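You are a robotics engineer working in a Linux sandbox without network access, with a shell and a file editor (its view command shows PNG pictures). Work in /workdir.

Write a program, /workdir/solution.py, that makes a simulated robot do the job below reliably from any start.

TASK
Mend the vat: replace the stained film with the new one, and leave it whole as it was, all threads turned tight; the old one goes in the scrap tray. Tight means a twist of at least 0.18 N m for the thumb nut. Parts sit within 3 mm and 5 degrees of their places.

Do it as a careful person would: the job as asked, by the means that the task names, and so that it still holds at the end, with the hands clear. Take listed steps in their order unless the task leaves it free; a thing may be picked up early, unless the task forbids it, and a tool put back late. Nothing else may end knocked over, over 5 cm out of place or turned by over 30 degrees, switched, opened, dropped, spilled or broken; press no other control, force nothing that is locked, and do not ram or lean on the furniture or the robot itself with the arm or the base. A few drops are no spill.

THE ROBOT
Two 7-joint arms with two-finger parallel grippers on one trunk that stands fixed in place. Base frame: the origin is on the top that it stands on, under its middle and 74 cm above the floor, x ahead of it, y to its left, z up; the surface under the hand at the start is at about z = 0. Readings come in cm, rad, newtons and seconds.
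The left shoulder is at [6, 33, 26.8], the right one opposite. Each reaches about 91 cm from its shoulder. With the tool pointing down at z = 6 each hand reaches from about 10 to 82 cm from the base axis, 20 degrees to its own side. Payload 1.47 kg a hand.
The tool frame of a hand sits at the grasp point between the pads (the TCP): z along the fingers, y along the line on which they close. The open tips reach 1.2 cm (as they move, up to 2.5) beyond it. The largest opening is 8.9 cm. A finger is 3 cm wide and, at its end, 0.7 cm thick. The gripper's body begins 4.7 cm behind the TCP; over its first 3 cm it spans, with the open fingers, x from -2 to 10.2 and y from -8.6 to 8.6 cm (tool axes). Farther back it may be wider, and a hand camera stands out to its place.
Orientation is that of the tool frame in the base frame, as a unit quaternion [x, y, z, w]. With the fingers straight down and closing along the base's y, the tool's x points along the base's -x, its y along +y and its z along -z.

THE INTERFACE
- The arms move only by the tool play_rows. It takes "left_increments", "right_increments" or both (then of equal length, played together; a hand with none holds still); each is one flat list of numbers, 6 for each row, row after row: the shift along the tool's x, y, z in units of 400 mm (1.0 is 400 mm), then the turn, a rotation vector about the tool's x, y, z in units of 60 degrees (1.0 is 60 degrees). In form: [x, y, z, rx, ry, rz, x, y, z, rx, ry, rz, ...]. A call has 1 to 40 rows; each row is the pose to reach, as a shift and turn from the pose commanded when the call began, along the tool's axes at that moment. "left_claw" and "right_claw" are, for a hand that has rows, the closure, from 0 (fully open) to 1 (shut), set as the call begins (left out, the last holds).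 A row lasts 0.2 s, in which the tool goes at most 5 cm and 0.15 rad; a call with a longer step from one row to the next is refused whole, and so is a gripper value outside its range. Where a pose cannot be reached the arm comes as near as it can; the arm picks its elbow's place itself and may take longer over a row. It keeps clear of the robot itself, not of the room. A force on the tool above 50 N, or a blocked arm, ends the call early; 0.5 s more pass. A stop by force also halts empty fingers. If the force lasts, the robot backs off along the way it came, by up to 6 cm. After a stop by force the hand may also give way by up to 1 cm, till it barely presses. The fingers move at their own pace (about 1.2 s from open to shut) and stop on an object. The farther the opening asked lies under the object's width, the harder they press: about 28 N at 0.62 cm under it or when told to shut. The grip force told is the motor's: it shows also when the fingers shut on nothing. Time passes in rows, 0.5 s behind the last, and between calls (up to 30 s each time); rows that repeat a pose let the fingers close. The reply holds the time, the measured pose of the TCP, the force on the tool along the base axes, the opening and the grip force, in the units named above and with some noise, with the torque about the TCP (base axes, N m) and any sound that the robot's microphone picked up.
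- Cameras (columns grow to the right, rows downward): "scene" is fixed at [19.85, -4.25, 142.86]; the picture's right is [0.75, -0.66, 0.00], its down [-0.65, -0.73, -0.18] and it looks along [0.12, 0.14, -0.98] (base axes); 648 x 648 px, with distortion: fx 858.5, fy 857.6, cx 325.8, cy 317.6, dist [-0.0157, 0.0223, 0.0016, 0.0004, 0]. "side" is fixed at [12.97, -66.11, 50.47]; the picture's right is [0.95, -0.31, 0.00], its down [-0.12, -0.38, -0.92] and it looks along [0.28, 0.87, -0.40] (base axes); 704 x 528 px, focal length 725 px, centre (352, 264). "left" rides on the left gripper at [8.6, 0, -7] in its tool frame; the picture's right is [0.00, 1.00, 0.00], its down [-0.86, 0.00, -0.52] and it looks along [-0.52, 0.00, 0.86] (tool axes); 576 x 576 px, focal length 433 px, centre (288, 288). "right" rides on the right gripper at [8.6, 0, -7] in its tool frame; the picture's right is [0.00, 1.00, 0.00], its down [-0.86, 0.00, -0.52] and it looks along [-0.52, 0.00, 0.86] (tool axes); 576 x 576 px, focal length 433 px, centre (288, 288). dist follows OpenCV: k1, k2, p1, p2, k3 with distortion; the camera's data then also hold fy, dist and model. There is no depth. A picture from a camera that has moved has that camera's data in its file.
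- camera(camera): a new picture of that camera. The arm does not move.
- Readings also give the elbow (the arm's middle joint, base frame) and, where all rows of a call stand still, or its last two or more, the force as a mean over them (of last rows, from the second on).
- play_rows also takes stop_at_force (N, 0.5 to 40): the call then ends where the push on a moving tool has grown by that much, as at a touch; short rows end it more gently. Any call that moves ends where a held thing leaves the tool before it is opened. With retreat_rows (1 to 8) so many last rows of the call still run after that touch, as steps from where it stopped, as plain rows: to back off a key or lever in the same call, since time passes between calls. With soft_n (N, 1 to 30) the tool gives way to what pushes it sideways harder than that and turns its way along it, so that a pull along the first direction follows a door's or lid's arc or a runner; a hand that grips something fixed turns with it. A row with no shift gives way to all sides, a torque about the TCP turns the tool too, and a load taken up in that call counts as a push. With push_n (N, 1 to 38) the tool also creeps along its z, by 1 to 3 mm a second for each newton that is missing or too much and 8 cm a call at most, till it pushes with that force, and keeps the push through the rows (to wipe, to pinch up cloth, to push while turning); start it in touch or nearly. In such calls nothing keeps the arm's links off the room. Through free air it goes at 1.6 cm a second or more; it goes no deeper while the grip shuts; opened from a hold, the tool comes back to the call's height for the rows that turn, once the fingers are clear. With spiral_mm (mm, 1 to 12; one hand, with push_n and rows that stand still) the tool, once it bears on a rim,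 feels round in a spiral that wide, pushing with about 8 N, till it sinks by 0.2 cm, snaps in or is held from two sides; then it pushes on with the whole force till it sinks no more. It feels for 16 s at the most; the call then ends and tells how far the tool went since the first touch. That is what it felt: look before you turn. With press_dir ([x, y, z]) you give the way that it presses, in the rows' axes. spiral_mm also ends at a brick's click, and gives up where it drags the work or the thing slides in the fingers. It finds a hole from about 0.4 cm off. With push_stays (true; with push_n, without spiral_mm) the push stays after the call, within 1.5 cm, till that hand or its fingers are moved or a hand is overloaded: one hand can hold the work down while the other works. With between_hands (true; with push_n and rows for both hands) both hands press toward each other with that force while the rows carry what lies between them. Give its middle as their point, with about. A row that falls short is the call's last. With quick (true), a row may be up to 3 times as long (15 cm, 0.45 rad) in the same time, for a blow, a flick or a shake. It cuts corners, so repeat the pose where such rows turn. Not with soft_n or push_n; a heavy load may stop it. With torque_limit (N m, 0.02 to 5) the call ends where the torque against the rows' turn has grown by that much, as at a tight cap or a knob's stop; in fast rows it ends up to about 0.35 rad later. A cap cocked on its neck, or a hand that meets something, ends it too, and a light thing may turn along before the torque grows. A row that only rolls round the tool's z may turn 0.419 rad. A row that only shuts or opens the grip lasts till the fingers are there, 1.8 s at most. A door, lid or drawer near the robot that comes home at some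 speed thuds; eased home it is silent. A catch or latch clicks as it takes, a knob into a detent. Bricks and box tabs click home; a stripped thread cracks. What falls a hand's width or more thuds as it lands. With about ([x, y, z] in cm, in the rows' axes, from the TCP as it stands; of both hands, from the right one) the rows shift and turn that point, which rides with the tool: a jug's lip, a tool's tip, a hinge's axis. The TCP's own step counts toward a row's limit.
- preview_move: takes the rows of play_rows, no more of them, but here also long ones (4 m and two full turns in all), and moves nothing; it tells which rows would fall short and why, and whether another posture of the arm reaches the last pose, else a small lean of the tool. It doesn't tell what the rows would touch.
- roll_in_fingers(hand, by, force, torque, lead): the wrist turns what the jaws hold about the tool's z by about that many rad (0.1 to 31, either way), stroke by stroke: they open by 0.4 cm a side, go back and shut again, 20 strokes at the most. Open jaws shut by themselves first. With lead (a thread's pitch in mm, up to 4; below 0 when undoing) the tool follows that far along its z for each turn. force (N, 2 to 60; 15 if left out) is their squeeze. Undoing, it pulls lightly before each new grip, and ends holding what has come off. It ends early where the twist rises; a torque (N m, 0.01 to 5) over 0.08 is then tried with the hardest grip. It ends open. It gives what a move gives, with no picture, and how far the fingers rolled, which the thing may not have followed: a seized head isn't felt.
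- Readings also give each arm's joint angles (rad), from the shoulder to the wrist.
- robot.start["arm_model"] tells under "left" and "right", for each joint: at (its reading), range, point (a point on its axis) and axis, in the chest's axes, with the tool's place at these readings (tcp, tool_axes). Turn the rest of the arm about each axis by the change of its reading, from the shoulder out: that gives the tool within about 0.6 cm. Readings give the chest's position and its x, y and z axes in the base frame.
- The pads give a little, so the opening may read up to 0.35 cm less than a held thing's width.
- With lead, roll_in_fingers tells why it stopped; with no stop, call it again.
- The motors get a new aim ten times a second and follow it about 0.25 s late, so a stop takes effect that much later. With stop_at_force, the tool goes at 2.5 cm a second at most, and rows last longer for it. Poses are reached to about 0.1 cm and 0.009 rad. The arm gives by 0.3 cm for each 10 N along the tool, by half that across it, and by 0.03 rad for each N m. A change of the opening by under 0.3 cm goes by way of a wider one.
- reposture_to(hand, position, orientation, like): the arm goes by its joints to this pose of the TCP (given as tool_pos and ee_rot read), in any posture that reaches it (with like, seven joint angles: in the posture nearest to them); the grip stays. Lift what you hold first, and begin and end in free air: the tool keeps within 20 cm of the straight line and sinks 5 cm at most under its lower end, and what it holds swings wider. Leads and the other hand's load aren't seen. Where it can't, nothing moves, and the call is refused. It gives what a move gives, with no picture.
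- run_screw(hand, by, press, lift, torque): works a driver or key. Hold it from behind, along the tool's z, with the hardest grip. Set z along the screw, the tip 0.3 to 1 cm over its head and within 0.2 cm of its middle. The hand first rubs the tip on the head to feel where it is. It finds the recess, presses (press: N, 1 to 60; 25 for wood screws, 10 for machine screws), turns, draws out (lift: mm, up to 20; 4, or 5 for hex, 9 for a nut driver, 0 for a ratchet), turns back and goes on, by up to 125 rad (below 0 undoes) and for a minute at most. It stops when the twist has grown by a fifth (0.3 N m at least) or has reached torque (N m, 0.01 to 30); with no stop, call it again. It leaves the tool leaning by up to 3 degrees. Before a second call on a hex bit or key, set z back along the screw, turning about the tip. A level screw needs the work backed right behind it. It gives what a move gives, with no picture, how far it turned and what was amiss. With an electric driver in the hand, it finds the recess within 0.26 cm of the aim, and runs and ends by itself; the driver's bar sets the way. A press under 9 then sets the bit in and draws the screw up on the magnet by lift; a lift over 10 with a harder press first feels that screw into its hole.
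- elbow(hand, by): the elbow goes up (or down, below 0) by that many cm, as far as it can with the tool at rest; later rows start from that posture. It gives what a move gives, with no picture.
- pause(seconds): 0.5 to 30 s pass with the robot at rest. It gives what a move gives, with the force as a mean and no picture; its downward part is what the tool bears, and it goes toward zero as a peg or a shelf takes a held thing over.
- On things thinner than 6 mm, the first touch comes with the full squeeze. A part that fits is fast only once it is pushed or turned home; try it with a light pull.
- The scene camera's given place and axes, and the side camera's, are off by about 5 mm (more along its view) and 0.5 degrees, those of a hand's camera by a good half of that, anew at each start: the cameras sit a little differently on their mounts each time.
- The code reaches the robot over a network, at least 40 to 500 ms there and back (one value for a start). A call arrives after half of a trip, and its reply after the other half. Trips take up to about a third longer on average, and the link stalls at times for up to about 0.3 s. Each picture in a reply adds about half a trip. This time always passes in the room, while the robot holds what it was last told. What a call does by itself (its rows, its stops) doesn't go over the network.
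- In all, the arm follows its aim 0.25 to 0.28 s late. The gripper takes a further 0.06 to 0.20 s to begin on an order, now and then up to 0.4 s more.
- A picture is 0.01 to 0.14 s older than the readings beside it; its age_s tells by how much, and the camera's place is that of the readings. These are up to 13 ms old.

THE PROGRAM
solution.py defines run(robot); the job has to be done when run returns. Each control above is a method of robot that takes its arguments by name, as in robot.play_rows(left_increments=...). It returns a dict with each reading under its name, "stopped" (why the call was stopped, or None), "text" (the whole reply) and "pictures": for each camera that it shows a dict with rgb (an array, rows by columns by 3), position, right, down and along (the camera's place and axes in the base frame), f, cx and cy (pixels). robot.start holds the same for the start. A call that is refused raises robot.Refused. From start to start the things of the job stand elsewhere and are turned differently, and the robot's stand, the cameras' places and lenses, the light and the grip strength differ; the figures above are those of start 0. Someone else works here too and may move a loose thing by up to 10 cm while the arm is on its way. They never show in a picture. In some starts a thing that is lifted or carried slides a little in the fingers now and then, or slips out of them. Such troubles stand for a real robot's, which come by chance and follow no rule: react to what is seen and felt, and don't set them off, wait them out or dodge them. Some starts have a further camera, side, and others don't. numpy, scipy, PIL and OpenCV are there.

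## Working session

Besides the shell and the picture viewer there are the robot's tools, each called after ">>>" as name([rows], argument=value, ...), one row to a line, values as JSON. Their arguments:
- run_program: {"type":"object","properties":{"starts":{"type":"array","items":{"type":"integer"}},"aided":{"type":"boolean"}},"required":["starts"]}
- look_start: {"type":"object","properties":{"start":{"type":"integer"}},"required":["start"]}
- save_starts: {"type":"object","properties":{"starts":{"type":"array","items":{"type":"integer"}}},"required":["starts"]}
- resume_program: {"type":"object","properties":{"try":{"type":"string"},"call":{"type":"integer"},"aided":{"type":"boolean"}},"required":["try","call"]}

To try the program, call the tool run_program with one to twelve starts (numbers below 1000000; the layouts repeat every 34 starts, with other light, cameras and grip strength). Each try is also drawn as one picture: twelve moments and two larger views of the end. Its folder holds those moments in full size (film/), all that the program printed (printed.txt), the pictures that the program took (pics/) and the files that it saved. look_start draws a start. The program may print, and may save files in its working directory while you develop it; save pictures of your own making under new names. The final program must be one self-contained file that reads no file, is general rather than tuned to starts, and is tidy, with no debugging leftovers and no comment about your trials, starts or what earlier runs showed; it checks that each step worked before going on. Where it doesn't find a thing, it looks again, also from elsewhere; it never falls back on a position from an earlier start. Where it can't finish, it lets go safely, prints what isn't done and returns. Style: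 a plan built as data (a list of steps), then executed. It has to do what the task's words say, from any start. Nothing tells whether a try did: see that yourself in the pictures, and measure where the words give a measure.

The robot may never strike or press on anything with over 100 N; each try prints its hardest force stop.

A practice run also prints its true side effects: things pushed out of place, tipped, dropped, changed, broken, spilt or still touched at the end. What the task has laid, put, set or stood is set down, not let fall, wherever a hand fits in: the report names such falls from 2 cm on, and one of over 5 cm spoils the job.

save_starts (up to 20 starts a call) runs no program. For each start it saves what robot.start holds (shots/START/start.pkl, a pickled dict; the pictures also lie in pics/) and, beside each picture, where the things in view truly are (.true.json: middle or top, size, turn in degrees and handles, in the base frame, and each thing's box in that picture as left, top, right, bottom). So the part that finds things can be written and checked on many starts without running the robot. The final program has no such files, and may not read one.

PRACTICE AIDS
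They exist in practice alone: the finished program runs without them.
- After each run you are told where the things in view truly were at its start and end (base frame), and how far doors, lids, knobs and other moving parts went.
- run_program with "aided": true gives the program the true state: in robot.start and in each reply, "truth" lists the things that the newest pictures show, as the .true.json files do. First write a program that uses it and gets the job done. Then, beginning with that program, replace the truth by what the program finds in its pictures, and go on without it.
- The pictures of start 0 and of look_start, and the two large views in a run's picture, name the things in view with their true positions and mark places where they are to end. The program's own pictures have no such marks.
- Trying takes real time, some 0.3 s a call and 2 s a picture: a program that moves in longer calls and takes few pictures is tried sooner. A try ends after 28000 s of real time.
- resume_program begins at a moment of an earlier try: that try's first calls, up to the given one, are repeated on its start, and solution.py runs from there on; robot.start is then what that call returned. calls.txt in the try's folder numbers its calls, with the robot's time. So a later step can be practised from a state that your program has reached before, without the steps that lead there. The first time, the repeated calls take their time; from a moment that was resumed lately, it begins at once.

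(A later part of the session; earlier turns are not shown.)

```bash
cd /workdir && wc -l src/*.py && cat src/a_head.py src/b_shapes.py
```

```text
   98 src/a_head.py
  214 src/b_shapes.py
  315 src/c_vision.py
  119 src/d_room.py
  195 src/e_motion.py
  184 src/f_planning.py
  781 src/g_job.py
 1906 total
"""Mend the resin vat: swap the stained film for the new one and screw the vat together again.

Lengths are in cm, angles in rad, forces in N and torques in N m, all in the base frame
unless a name says otherwise. Poses are 4 x 4 matrices.
"""
import itertools
import re
from collections import namedtuple

import cv2
import numpy as np
from scipy import ndimage
from scipy.spatial.transform import Rotation


# ---------------------------------------------------------------- poses

UP = np.array([0.0, 0.0, 1.0])


def pose(position=(0, 0, 0), turn=(0, 0, 0)):
    """The pose with this position and this rotation vector."""
    T = np.eye(4)
    T[:3, :3] = Rotation.from_rotvec(turn).as_matrix()
    T[:3, 3] = position
    return T


def flat(x, y, z, yaw):
    return pose((x, y, z), (0, 0, yaw))


def inverse(T):
    return np.linalg.inv(T)


def apply(T, points):
    return np.asarray(points, float) @ T[:3, :3].T + T[:3, 3]


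def shifted(T, shift):
    return pose(shift) @ T


def raised(T, dz):
    return shifted(T, (0, 0, dz))


def backed(T, distance):
    """The pose drawn back along its own z."""
    return T @ pose(-distance * UP)


def at_height(T, z):
    return raised(T, z - T[2, 3])


def turn_of(T):
    return Rotation.from_matrix(T[:3, :3]).as_rotvec()


def yaw_of(T):
    return float(np.arctan2(T[1, 0], T[0, 0]))


def tilt_of(T):
    return float(np.arccos(np.clip(T[2, 2], -1, 1)))


def fallen(T):
    return tilt_of(T) > 0.8


def on_head(T):
    return tilt_of(T) > 2.4


def levelled(T):
    return flat(*T[:3, 3], yaw_of(T))


def wrap(angle, period=2 * np.pi):
    return (angle + period / 2) % period - period / 2


def heading(angle):
    return np.array([np.cos(angle), np.sin(angle), 0.0])


def bearing(vector):
    return float(np.arctan2(vector[1], vector[0]))


def pointing_down(position, side, pitch=0.0):
    """A tool pose with the fingers down and the hand camera toward the bearing `side`."""
    return flat(*position, side) @ pose(turn=(np.pi, 0, 0)) @ pose(turn=(0, pitch, 0))


# ---------------------------------------------------------------- the shapes of the things

STUD_X, STUD_RADIUS, TIP_RADIUS, THREAD_TOP, STUD_TOP = 9.0, 0.3, 0.24, 4.2, 5.0
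EAR_END, EAR_HALF, LAYER, HOLE_RADIUS = 10.3, 1.5, 0.9, 0.36
WINDOW, BEVEL = (6.5, 3.8), (0.015, 0.04)
SLEEVE_RADIUS, KNOB_RADIUS, KNOB_FOOT, NUT_HEIGHT = 0.7, 1.3, 2.3, 3.5
NUT_SEAT, THREAD_PITCH = 3.6, 0.1
TRAY_HALF, TRAY_HEIGHT, TRAY_FLOOR, TRAY_RIM = (13.0, 7.5), 2.6, 0.4, 0.6
HALF_TURN = flat(0, 0, 0, np.pi)
KNOB_MIDDLE, KNOB_RIBS = (KNOB_FOOT + NUT_HEIGHT) / 2, 0.06


def box(low, high):
    low, high = np.minimum(low, high), np.maximum(low, high)
    return np.concatenate([(low + high) / 2, (high - low) / 2])


MEMBRANE = box((-WINDOW[0], -WINDOW[1], 0), (*WINDOW, 0.1))


def line(a, b, step=0.35, margin=0.2):
    """Points along a straight edge, each with the edge's direction."""
    a, b = np.array(a, float), np.array(b, float)
    length = np.linalg.norm(b - a)
    along = np.linspace(margin, length - margin, max(2, int(length / step)))
    direction = (b - a) / length
    return np.hstack([a + along[:, None] * direction, np.tile(direction, (len(along), 1))])


def circle(x, z, radius, count):
    a = np.linspace(0, 2 * np.pi, count, endpoint=False)
    zero = 0 * a
    return np.column_stack([x + radius * np.cos(a), radius * np.sin(a), z + zero, -np.sin(a), np.cos(a), zero])


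def rectangle(hx, hy, z, margin=0.2):
    corners = [(hx, hy, z), (-hx, hy, z), (-hx, -hy, z), (hx, -hy, z)]
    return np.vstack([line(corners[i - 1], corners[i], margin=margin) for i in range(4)])


class Shape:
    """Edges to look for, boxes that hide what lies behind them, and skins: a colour with points that show it.
    `top` is the height of the face that shows best from above. Posts are upright round parts.
    `roughness` tells how far the real outline strays from the edges; `falls` are the poses it may fall into."""

    def __init__(self, edges, boxes, skins, half, top, posts=(), roughness=0.0, falls=()):
        self.edges, self.boxes, self.skins = np.vstack(edges), np.vstack(boxes), skins
        self.half, self.top, self.posts = np.array(half), top, list(posts)
        self.roughness, self.falls = roughness, falls
        self.hull = self.edges[::4, :3]

    def bounds(self, margin):
        """A box round the whole shape."""
        return box(np.array([*-self.half, 0]) - margin, np.array([*self.half, self.top]) + margin)

    def outline(self, eye):
        """The edges, with the flanks of the round parts as they show from the point `eye`."""
        flanks = []
        for x, radius, low, high in self.posts:
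            toward = eye[:2] - (x, 0)
            spread = np.arccos(min(1.0, radius / max(np.linalg.norm(toward), 1e-6)))
            for sign in (1, -1):
                foot = (x, 0, 0) + radius * heading(bearing(toward) + sign * spread)
                flanks.append(line(foot + low * UP, foot + high * UP, 0.12, 0.1))
        return np.vstack([self.edges] + flanks)


def frame_shape(colour, bar, height=LAYER, studs=False, opaque=False):
    """A rectangular frame with an ear at each end; its origin is under its middle."""
    ix, iy = WINDOW
    ox, oy = ix + bar, iy + bar
    side, rim = BEVEL
    end, wide = EAR_END - side, EAR_HALF - side
    edges, posts = [], []
    boxes = [MEMBRANE] if opaque else []
    for z in (rim, height - rim):
        edges += [rectangle(ox - side, oy - side, z), rectangle(ix + side, iy + side, z)]
    for sx in (1, -1):
        boxes += [box((sx * ix, -oy, 0), (sx * ox, oy, height)), box((-ox, sx * iy, 0), (ox, sx * oy, height)),
                  box((sx * ix, -EAR_HALF, 0), (sx * EAR_END, EAR_HALF, LAYER))]
        for z in (rim, LAYER - rim):
            edges.append(line((sx * end, -wide, z), (sx * end, wide, z)))
            edges += [line((sx * ox, y, z), (sx * end, y, z)) for y in (wide, -wide)]
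        edges += [line((sx * (ox - side), y, 0), (sx * (ox - side), y, height)) for y in (oy - side, side - oy)]
        if studs:
            edges.append(circle(sx * STUD_X, STUD_TOP, TIP_RADIUS, 12))
            posts += [(sx * STUD_X, STUD_RADIUS, LAYER, THREAD_TOP), (sx * STUD_X, TIP_RADIUS, THREAD_TOP, STUD_TOP)]
        else:
            edges.append(circle(sx * STUD_X, LAYER - rim, HOLE_RADIUS, 14))
    skins = [(colour, rectangle(ox - bar / 2, oy - bar / 2, height)[::2, :3])]
    if studs:
        skins.append((colour, rectangle(ox, oy, height / 2)[::2, :3]))
    return Shape(edges, boxes, skins, (EAR_END, oy), height, posts)


def round_boxes(radius, low, high):
    """Boxes that fill most of an upright cylinder."""
    reaches = [radius * heading(angle)[:2] for angle in np.radians([12, 28, 45, 62, 78])]
    return [box((*-reach, low), (*reach, high)) for reach in reaches]


def nut_rest(tilt):
    """A nut that touches the table, its knob over the origin and its axis tilted this far toward +x."""
    rims = ((0, SLEEVE_RADIUS), (KNOB_FOOT, KNOB_RADIUS), (NUT_HEIGHT, KNOB_RADIUS))
    height = max((KNOB_MIDDLE - z) * np.cos(tilt) + radius * np.sin(tilt) for z, radius in rims)
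    return backed(pose(height * UP, (0, tilt, 0)), KNOB_MIDDLE)


ON_RIM, TIPPING, ON_HEAD = nut_rest(1.62), nut_rest(2.15), nut_rest(np.pi)
ON_SIDE = nut_rest(np.arctan2(KNOB_FOOT, KNOB_RADIUS - SLEEVE_RADIUS))


def nut_shape():
    """A brass sleeve under a black knob; its origin is the mouth of the sleeve."""
    edges = [circle(0, 0, SLEEVE_RADIUS, 36), circle(0, KNOB_FOOT, KNOB_RADIUS, 48),
             circle(0, NUT_HEIGHT, KNOB_RADIUS, 48)]
    boxes = round_boxes(SLEEVE_RADIUS, 0, KNOB_FOOT) + round_boxes(KNOB_RADIUS, KNOB_FOOT, NUT_HEIGHT)
    rings = [("black", NUT_HEIGHT, 0.4), ("black", NUT_HEIGHT, 0.9), ("black", KNOB_FOOT, 1.05),
             ("black", KNOB_MIDDLE, KNOB_RADIUS - 0.05), ("brass", 0, 0.52),
             ("brass", 0.6, SLEEVE_RADIUS - 0.05), ("brass", 1.5, SLEEVE_RADIUS - 0.05)]
    skins = [(colour, circle(0, z, radius, 16)[:, :3]) for colour, z, radius in rings]
    posts = [(0, SLEEVE_RADIUS, 0, KNOB_FOOT), (0, KNOB_RADIUS, KNOB_FOOT, NUT_HEIGHT)]
    falls = (ON_SIDE, ON_RIM, ON_HEAD)
    return Shape(edges, boxes, skins, (KNOB_RADIUS, KNOB_RADIUS), NUT_HEIGHT, posts, KNOB_RIBS, falls)


def tray_shape():
    hx, hy = TRAY_HALF
    rim = TRAY_HEIGHT - 0.2
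    skins = [(colour, rectangle(hx + out, hy + out, rim, 1.5)[::2, :3])
             for colour, out in (("green", -0.3), ("grey", 0.4))]
    boxes = [box((-hx, -hy, 0), (hx, hy, TRAY_FLOOR))]
    for sign in (1, -1):
        boxes += [box((sign * hx, -hy, 0), (sign * (hx - TRAY_RIM), hy, rim)),
                  box((-hx, sign * hy, 0), (hx, sign * (hy - TRAY_RIM), rim))]
    return Shape([rectangle(hx, hy, rim, 1.5)], boxes, skins, TRAY_HALF, rim)


SHAPES = {
    "foot": frame_shape("black", 1.4, studs=True),
    "stained film": frame_shape("brown", 1.0, opaque=True),
    "new film": frame_shape("blue", 1.0),
    "seal": frame_shape("red", 0.9),
    "wall": frame_shape("grey", 0.8, height=2.6),
    "first nut": nut_shape(),
    "second nut": nut_shape(),
    "tray": tray_shape(),
}
NUTS = ("first nut", "second nut")
SEATS = {
    "foot": np.zeros(3),
    "stained film": LAYER * UP,
    "new film": LAYER * UP,
    "seal": 2 * LAYER * UP,
    "wall": 3 * LAYER * UP,
    "first nut": np.array([STUD_X, 0, NUT_SEAT]),
    "second nut": np.array([-STUD_X, 0, NUT_SEAT]),
}


def pile_shape(names):
    """The shape of the foot with these parts, listed from the bottom up, in their seats."""
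    frames = [name for name in names if name not in NUTS]
    edges, boxes, skins, posts = [], [], [], []
    for name in frames[::-1] + [name for name in names if name in NUTS]:
        shape, seat = SHAPES[name], SEATS[name]
        edges.append(shape.edges + (*seat, 0, 0, 0))
        boxes.append(shape.boxes + (*seat, 0, 0, 0))
        skins += [(colour, points + seat) for colour, points in shape.skins]
        posts += [(x + seat[0], radius, low + seat[2], high + seat[2]) for x, radius, low, high in shape.posts]
    return Shape(edges, boxes, skins, SHAPES["foot"].half, SEATS[frames[-1]][2] + SHAPES[frames[-1]].top, posts)


def like_poses(name, T):
    """The poses in which the thing takes up the same place as at T."""
    count = 16 if name in NUTS else 2
    return [T @ flat(0, 0, 0, 2 * np.pi * i / count) for i in range(count)]


def lowest(name, T):
    """The height of the thing's lowest point at this pose."""
    return apply(T, SHAPES[name].hull)[:, 2].min()


def held_width(name):
    return 2 * KNOB_RADIUS if name in NUTS else SHAPES[name].half[1] - WINDOW[1]


def tip_reach(opening):
    """How far the finger tips lie beyond the TCP at this opening."""
    return float(np.interp(opening, [0, 1.8, 2.7, 4.0, 6.2, 8.9], [2.5, 2.54, 2.52, 2.42, 2.09, 1.25]))


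def finger_boxes(opening):
    """Boxes round the fingers and their knuckles, in the tool frame."""
    tip, inner = tip_reach(opening), opening / 2 - 0.06
    sections = [(1.25, 0.9, -0.1, 1.0), (1.6, 0.9, 1.0, 4.2), (1.4, 1.5, 1.4, 4.2), (1.9, 2.0, 3.5, 5.2),
                (1.9, 3.0, 5.2, 8.0)]
    return np.array([box((-wide, side * inner, tip - near), (wide, side * (inner + thick), tip - far))
                     for side in (1, -1) for wide, thick, near, far in sections])


def corners(boxes):
    signs = np.array(list(itertools.product((-1, 1), repeat=3)))
    return (boxes[:, None, :3] + signs * boxes[:, None, 3:]).reshape(-1, 3)


def hand_hull(opening):
    """Points on the outside of the fingers, the gripper's body and the camera, in the tool frame."""
    span = 6.5 + 0.24 * opening
    body = [(x, y, -4.7) for x in (-2, 2) for y in np.linspace(-span, span, 7)]
    camera = [(x, y, -4.7) for x in (4, 6, 8, 10.2) for y in (-2.2, 0, 2.2)]
    wrist = np.vstack([circle(0, -11.0, 7.0, 16), circle(0, -24.0, 5.0, 8)])[:, :3]
    return np.vstack([corners(finger_boxes(opening)), body, camera, wrist])
```

```bash
cd /workdir && cat src/e_motion.py
```

```text
# ---------------------------------------------------------------- moving

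SIDES = ("right", "left")
ROW_SHIFT, ROW_TURN, ROW_ROLL, ROWS_PER_CALL = 4.0, 0.13, 0.41, 23
ROW_UNITS = np.array([40, 40, 40, np.pi / 3, np.pi / 3, np.pi / 3])
WIDEST, WRIST_RANGE, FARTHEST = 8.9, 2.5, 68.0
CAMERA_PLACE, CAMERA_SLANT = np.array([8.6, 0, -7.0]), 0.545

# Upright parts of the robot as rounded boxes: x, y, half length, half width, rounding, top.
TRUNK = [(0, 0, 0, 0, 5.1, 8.0), (-2, 0, 9.1, 1.9, 1.0, 11.2), (-5, 0, 5, 0, 1.8, 99)]
OWN_SHOULDER_RADIUS, OTHER_SHOULDER_RADIUS = 6.5, 11.0


class Trouble(Exception):
    """A move or a step has not worked out."""


def side_of(tool):
    """The bearing from the tool's axis toward the hand camera."""
    return bearing(tool[:3, 1]) + np.pi / 2


def pitch_of(tool):
    """How far the tool leans from pointing down, counted the way that raises the hand camera."""
    return float(np.arctan2(tool[2, 0], -tool[2, 2]))


def straight(A, B, stride=ROW_SHIFT):
    """Poses one row apart that lead from A to B."""
    step = step_between(A, B)
    count = int(np.ceil(max(np.linalg.norm(step[:3]) / stride, np.linalg.norm(step[3:]) / ROW_TURN, 1e-6)))
    return [nudged(A, step * i / count) for i in range(1, count + 1)]


def nearest_reach(tool):
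    """The least distance from its shoulder at which a hand can point down at this height."""
    return float(np.interp(tool[2, 3], [2, 4, 8, 12], [21.3, 20.6, 19.1, 17.0]))


def rows_for(origin, poses):
    """The poses as increments from the origin; the turns run on beyond half a circle."""
    rows, last = [], np.zeros(3)
    for T in poses:
        step = inverse(origin) @ T
        turn = turn_of(step)
        other_way = turn * (1 - 2 * np.pi / max(np.linalg.norm(turn), 1e-9))
        last = min(turn, other_way, key=lambda option: np.linalg.norm(option - last))
        rows += (np.concatenate([step[:3, 3], last]) / ROW_UNITS).tolist()
    return rows


def viewpoint(target, side, distance, pitch):
    """The tool pose at which the hand camera looks at the target from this bearing and distance."""
    tool = pointing_down((0, 0, 0), side, pitch)
    along = np.array([-np.sin(CAMERA_SLANT), 0, np.cos(CAMERA_SLANT)])
    return shifted(tool, np.asarray(target, float) - apply(tool, CAMERA_PLACE + distance * along))


class Hand:
    """One arm with its gripper and camera. `readings` is shared by the hands and holds the newest reply."""

    def __init__(self, robot, readings, name):
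        self.robot, self.readings, self.name = robot, readings, name
        models = robot.start["arm_model"]
        shoulders = {side: np.add(models[side]["point"][0], readings["chest position"])[:2] for side in SIDES}
        self.base = np.array([*shoulders[name], 0])
        self.uprights = np.array(TRUNK + [(x, y, 0, 0, OWN_SHOULDER_RADIUS if side == name else OTHER_SHOULDER_RADIUS, 99)
                                          for side, (x, y) in shoulders.items()])
        self.sense = -np.sign(np.dot(models[name]["axis"][6], models[name]["tool_axes"][2]))
        self.mount = None
        self.load = None
        self.grip = None
        self.failures = []

    def reading(self, key):
        return self.readings[f"{self.name}_{key}"]

    @property
    def pose(self):
        return pose(self.reading("tool_pos"), Rotation.from_quat(self.reading("ee_rot")).as_rotvec())

    @property
    def opening(self):
        return self.reading("opening")

    @property
    def twist(self):
        """The torque with which the hand turns clockwise, as seen from above."""
        return self.reading("torque")[2]

    @property
    def last_joint(self):
        """The last joint's angle, counted the way that bearings grow."""
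        return self.sense * self.reading("joint angles")[6]

    def empty(self):
        """Whether the fingers have shut farther than their load would let them."""
        return self.opening < held_width(self.load) - 0.45

    def distance(self, tool):
        return float(np.linalg.norm((tool[:3, 3] - self.base)[:2]))

    def wrist(self, tool, near=0.0):
        """How far the camera is turned from pointing away from the shoulder, which the last joint follows."""
        return near + wrap(side_of(tool) - bearing(tool[:3, 3] - self.base) - near)

    def hull(self, opening=None):
        """Points on the outside of the hand and of what it holds, in the tool frame."""
        points = hand_hull(self.opening if opening is None else opening)
        return points if self.load is None else np.vstack([points, apply(self.grip, SHAPES[self.load].hull)])

    def gap(self, points):
        """The least distance from each set of points to the robot's upright parts."""
        x, y, hx, hy, rounding, top = self.uprights.T
        px, py, pz = np.moveaxis(points[..., None], -2, 0)
        beside = np.hypot(np.maximum(np.abs(px - x) - hx, 0), np.maximum(np.abs(py - y) - hy, 0))
        return np.maximum(beside - rounding, pz - top).min(axis=(-1, -2))

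    def in_reach(self, poses):
        """The share of the way through these poses that the arm can go, by the robot's own preview."""
        poses = poses[::-(1 + len(poses) // 30)][::-1]
        try:
            reply = self.robot.preview_move(**{f"{self.name}_increments": rows_for(self.pose, poses)})
        except self.robot.Refused:
            return 0.0
        short = re.search(r"short: row (\d+)", reply["text"])
        note("preview", reply["text"][:300]) if short else None
        return (int(short.group(1)) - 1) / len(poses) if short else 1.0

    def call(self, control, **arguments):
        """Runs a control of the robot and returns why it stopped, or None."""
        try:
            self.readings.update(getattr(self.robot, control)(**arguments))
        except self.robot.Refused as refusal:
            raise Trouble(f"{control} was refused: {refusal}") from refusal
        return self.readings["stopped"]

    def rows(self, increments, opening=None, **options):
        if opening is not None:
            options[f"{self.name}_claw"] = float(np.clip(1 - opening / WIDEST, 0, 1))
        return self.call("play_rows", **{f"{self.name}_increments": increments}, **options)

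    def play(self, poses, opening=None, **options):
        """Plays the poses as rows and returns why they were stopped, or None."""
        origin = self.pose
        for first in range(0, len(poses), ROWS_PER_CALL):
            part = poses[first:first + ROWS_PER_CALL]
            stopped = self.rows(rows_for(origin, part), opening, **options)
            if stopped:
                return stopped
            origin = part[-1]
        return None

    def follow(self, poses, opening=None):
        """Goes through the poses in free air and makes sure that the hand arrives."""
        stopped = self.play(poses + poses[-1:], opening)
        miss = step_between(self.pose, poses[-1])
        if stopped or np.linalg.norm(miss[:3]) > 1.0 or np.linalg.norm(miss[3:]) > 0.06:
            raise Trouble(f"the {self.name} hand did not arrive: {stopped or 'it fell short'}")

    def move(self, goal, stride=ROW_SHIFT, opening=None):
        self.follow(straight(self.pose, goal, stride), opening)

    def settle(self, goal, tolerance=0.04, lever=8.0):
        """Repeats small moves until points within `lever` of the tool are this near to their places."""
        for _ in range(6):
            self.move(goal, stride=1.5)
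            miss = step_between(self.pose, goal)
            if max(np.linalg.norm(miss[:2]), abs(miss[2]) / 2, lever * abs(miss[5])) < tolerance:
                return

    def feel(self, goal, force, stride=0.15):
        """Goes slowly toward the goal and tells whether the hand met something on the way."""
        return self.play(straight(self.pose, goal, stride), stop_at_force=force) is not None

    def jiggle(self, centre, radius):
        """Presses lightly along the tool while the hand circles round a pose and sways about the upright."""
        phases = np.linspace(0, np.pi, ROWS_PER_CALL)[1:]
        steps = [radius * np.sqrt(abs(np.sin(a))) * np.array([*heading(6 * a), 0, 0, 0.05 * np.sin(4 * a)]) for a in phases]
        self.play([nudged(at_height(centre, self.pose[2, 3]), step) for step in steps], push_n=2)

    def set_opening(self, opening):
        self.rows([0.0] * 6, opening)

    def roll(self, angle, opening, pitch=0.0, **options):
        """Sets the fingers, then turns about the tool's axis, clockwise if positive, following a thread."""
        count = int(abs(angle) / ROW_ROLL) + 1
        last = np.array([0, 0, pitch * angle / (2 * np.pi), 0, 0, angle]) / ROW_UNITS
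        shares = [0, 0, *np.linspace(0, 1, count + 1)]
        return self.rows([float(value) for share in shares for value in share * last], opening, **options)

    def look(self):
        picture = self.robot.camera(camera=self.name)["pictures"][self.name]
        veils = [(self.pose @ self.grip, MEMBRANE[None])] if self.load == "new film" else []
        return View(picture, self.mount, self.pose, self.opening, veils)
```

```bash
cd /workdir && cat src/f_planning.py
```

```text
# ---------------------------------------------------------------- choosing grips, places and ways

NUT_OPENING, WRIST_LENGTH, LEANS = 4.0, 28.0, (-0.62, 0.88)
SIDE_MARGIN, TOP_MARGIN, CARRY_HEIGHT, EMPTY_HEIGHT = 1.5, 1.2, 4.0, 9.0
STOPOVERS = [(x, y, share) for x in (22, 30, 38) for y in range(-40, 41, 10) for share in (0, 0.5, 1)]


def open_width(name):
    return held_width(name) + 1.4


def grasps(name):
    """Tool poses in the thing's frame: on a nut's knob, or on a long bar with an ear in the camera's view."""
    width = held_width(name)
    if name in NUTS:
        tips = [(0, 0, KNOB_FOOT - 0.1)]
    else:
        z = max(SHAPES[name].top - 2.2, 0.27 if "film" in name else 0.2)
        offsets = (1.8, 3.2, 4.4) if name == "new film" else (1.8, 0.0)
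        tips = [(x, side * (WINDOW[1] + width / 2), z) for x in offsets for side in (1, -1)]
    return [T @ pointing_down(np.add(tip, tip_reach(width) * UP), 0)
            for T in like_poses(name, np.eye(4)) for tip in tips]


def righting_grasps(T):
    """Tool poses in the frame of a fallen nut: across its knob, leaning along the nut by various angles."""
    rest = nut_rest(tilt_of(T))
    knob, reach = apply(rest, KNOB_MIDDLE * UP), tip_reach(2 * KNOB_RADIUS)
    depths = {pitch: min(0.9, (knob[2] - 0.25 - 1.25 * abs(np.sin(pitch))) / np.cos(pitch))
              for pitch in (-0.52, -0.26, 0.0, 0.26, 0.52, 0.79)}
    return [inverse(rest) @ backed(pointing_down(knob, side, pitch), reach - depth)
            for side in (0, np.pi) for pitch, depth in depths.items() if depth > -0.1]


def rights_at_once(grasp):
    """Whether the hand can stand a nut upright with this grasp."""
    return LEANS[0] < pitch_of(grasp) < LEANS[1] and grasp[2, 2] < 0


def overlap(heights, points):
    """How far each set of points reaches down into what stands on the table."""
    return (on_floor(heights, points) - points[..., 2]).max(axis=-1)


def likeness(A, B):
    """How alike two tool poses are, from 0 to 1, whatever their distance along the tool."""
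    across = np.linalg.norm((inverse(A) @ B)[:2, 3])
    return np.exp(-(across / 3) ** 2) * (0.25 + 0.75 * np.exp(-(wrap(side_of(A) - side_of(B)) / 0.6) ** 2))


def strain(hand, tool, hull, heights):
    """How awkward a pose is for the hand; infinite where it will not do."""
    distance, wrist = hand.distance(tool), abs(hand.wrist(tool))
    if not nearest_reach(tool) <= distance <= FARTHEST or wrist > WRIST_RANGE:
        return np.inf
    folded = tool[2, 3] < 10 and hand.distance(backed(tool, WRIST_LENGTH + 9)) < 17.5
    if folded or not LEANS[0] < pitch_of(tool) < LEANS[1]:
        return np.inf
    points = apply(tool, hull)
    gap = hand.gap(points)
    if gap < 0.5:
        return np.inf
    near, far = sorted([distance, hand.distance(backed(tool, WRIST_LENGTH))])
    approach = np.arange(0, 9, 1.5) if tool[2, 2] > -0.98 else np.zeros(1)
    swept = points - approach[:, None, None] * tool[:3, 2]
    excess = np.array([24 - near, far - 55, wrist - 1.8, 2.5 - gap, overlap(heights, swept).max()])
    return np.maximum(excess, 0) @ (2, 1, 8, 8, 60) + 100 * sum(likeness(tool, T) for T in hand.failures)


def free_sweep(hand, position, heights):
    """The widest range of wrist angles through which the hand can turn at this position."""
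    angles = np.arange(-2.9, 2.91, 0.05)
    hull = hand_hull(NUT_OPENING)
    points = np.array([apply(pointing_down(position, bearing(position - hand.base) + a), hull) for a in angles])
    labels, count = ndimage.label((hand.gap(points) > 0.8) & (overlap(heights, points) < 0))
    runs = [angles[labels == label] for label in range(1, count + 1)]
    widest = max(runs, key=len, default=np.zeros(1))
    return widest[0], widest[-1]


def free_spots(room, name, near, booked):
    """Places on the bare table for the thing, those close to `near` and snug among the others first."""
    shape, margin = SHAPES[name], 2.8 if name in NUTS else 2.0
    spare = room.spare_room(booked, without=[name])
    middles = grid((10, -60), (50, 60), 1.0).reshape(-1, 3)
    middles = middles[on_floor(spare, middles) > shape.half[1] + margin]
    outline = np.vstack([rectangle(*(shape.half * k), 0, 0)[::3, :3] for k in (0.5, 1)])
    ranked = []
    for yaw in [0.0] if name in NUTS else np.radians(np.arange(0, 180, 10)):
        clear = on_floor(spare, middles[:, None] + apply(flat(0, 0, 0, yaw), outline))
        cost = np.linalg.norm(middles - near, axis=1) + 3 * clear.mean(axis=1) - 6 * np.minimum(clear.min(axis=1), 3.5)
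        ranked += [(cost[i], *middles[i], yaw) for i in np.flatnonzero(clear.min(axis=1) >= margin)]
    given = np.zeros((0, 3))
    for _, x, y, z, yaw in sorted(ranked):
        if not np.any((np.hypot(*(given[:, :2] - (x, y)).T) < 3) & (np.abs(wrap(given[:, 2] - yaw, np.pi)) < 0.4)):
            given = np.vstack([given, (x, y, yaw)])
            yield flat(x, y, z, yaw)


def trace(hand, goal, stopover):
    """Poses from the hand's own to the goal, by way of a stopover (x, y, share of the turn) if one is given."""
    start = hand.pose
    turn = (hand.wrist(goal) - hand.wrist(start, hand.last_joint)
            + wrap(bearing(goal[:3, 3] - hand.base) - bearing(start[:3, 3] - hand.base)))
    first, last = [inverse(pointing_down(T[:3, 3], side_of(T))) @ T for T in (start, goal)]
    lean = step_between(first, last)
    marks = [np.array([*start[:3, 3], 0]), np.array([*goal[:3, 3], 1])]
    if stopover:
        marks.insert(1, np.array([*stopover[:2], (start[2, 3] + goal[2, 3]) / 2, stopover[2]]))
    samples = marks[:1]
    for a, b in zip(marks, marks[1:]):
        swing = (b[3] - a[3]) * np.hypot(turn, np.linalg.norm(lean))
        count = int(max(np.linalg.norm((b - a)[:3]) / ROW_SHIFT * 1.15, swing / ROW_TURN * 1.02)) + 1
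        samples += list(np.linspace(a, b, count + 1)[1:])
    return [pointing_down(at[:3], side_of(start) + at[3] * turn) @ nudged(first, at[3] * lean) for at in samples]


def clear_way(hand, poses, hull, heights):
    """The poses raised above everything in the way, a load no higher than need be, and the cost of that way."""
    z = np.array([T[2, 3] for T in poses])
    need = z + overlap(heights, np.array([apply(T, hull) for T in poses]))
    if hand.load:
        need[[0, -1]] = np.maximum(need, z)[[0, -1]]
    apart = np.abs(np.subtract.outer(*[np.arange(len(z))] * 2))
    safe = (need - 1.5 * np.maximum(apart - 1, 0)).max(axis=1)
    safe = safe if hand.load else np.maximum(safe, z)
    poses = [at_height(T, height) for T, height in zip(poses, safe)]
    gaps = hand.gap(np.array([apply(T, hull) for T in poses]))
    distances = np.array([hand.distance(T) for T in poses])
    wrists = np.unwrap([hand.wrist(T, hand.last_joint) for T in poses])
    faults = np.maximum(0, [min(2.5, gaps[0], gaps[-1]) - 0.2 - gaps.min(),
                            min(21, distances[0], distances[-1]) - 0.5 - distances.min(),
                            5 * (np.abs(wrists).max() - max(WRIST_RANGE, abs(wrists[0])) - 0.1),
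                            0.2 * (safe.max() - max(z.max(), 14) - 3)])
    if gaps.min() < min(0.3, gaps[0] - 0.1, gaps[-1] - 0.1):
        faults[0] = np.inf
    return poses, faults.sum()


def travel(hand, room, goal, opening=None):
    """Takes the hand and its load to the goal, clear of the things and of the robot itself."""
    opening = None if hand.load else opening
    hull = hand.hull(max(hand.opening, opening or 0))
    heights = np.maximum(room.heights(SIDE_MARGIN) + TOP_MARGIN, CARRY_HEIGHT if hand.load else EMPTY_HEIGHT)

    def ways():
        direct = clear_way(hand, trace(hand, goal, None), hull, heights)
        if direct[1] == 0:
            yield direct[0]
        detours = [clear_way(hand, trace(hand, goal, stopover), hull, heights) for stopover in STOPOVERS]
        ranked = sorted(detours + [direct] if direct[1] > 0 else detours, key=lambda way: len(way[0]) + 20 * way[1])
        yield from [way for way, fault in ranked[:9:3] if fault < np.inf]

    for way in ways():
        marks = [hand.pose, *way[int(way[0][2, 3] < hand.pose[2, 3] + 0.3):], goal]
        poses = [T for a, b in zip(marks, marks[1:]) for T in straight(a, b)]
        if hand.in_reach(poses) == 1:
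            return hand.follow(poses, opening)
    hand.failures.append(goal)
    raise Trouble(f"there is no clear way for the {hand.name} hand")


def crowding(hands, T):
    """By how much the nuts of a vat at this pose are too near to the robot for a hand to turn them."""
    nuts = apply(T, [SEATS[name] for name in NUTS])[:, :2]
    limits = [(hand.base[:2], 20.0) for hand in hands] + [(np.zeros(2), 14.5)]
    return max(limit - np.linalg.norm(nuts - centre, axis=1).min() for centre, limit in limits)


def roomy_places(hands, room):
    """Poses that the vat can be moved to and worked on at, the best first."""
    start, spare = room.poses["foot"], room.spare_room({}, without=room.pile)
    outline = SHAPES["foot"].hull
    ranked = []
    for x, y, turn in itertools.product(range(-8, 15), range(-14, 15), np.radians(range(-45, 46, 15))):
        step = np.array([x, y, 0, 0, 0, turn])
        goal = nudged(start, step)
        crowded = crowding(hands, goal)
        clear = on_floor(spare, apply(goal, outline)).min() if crowded < -0.5 else 0
        if clear >= 1.5:
            on_way = on_floor(spare, np.vstack([apply(nudged(start, k * step), outline) for k in (0.25, 0.5, 0.75)]))
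            cost = np.hypot(x, y) + 10 * abs(turn) + 3 * max(crowded + 3, 0) + 3 * max(3.5 - clear, 0)
            ranked.append((cost + 200 * np.mean(on_way < 0.6), goal))
    return [goal for _, goal in sorted(ranked, key=lambda place: place[0])]
```

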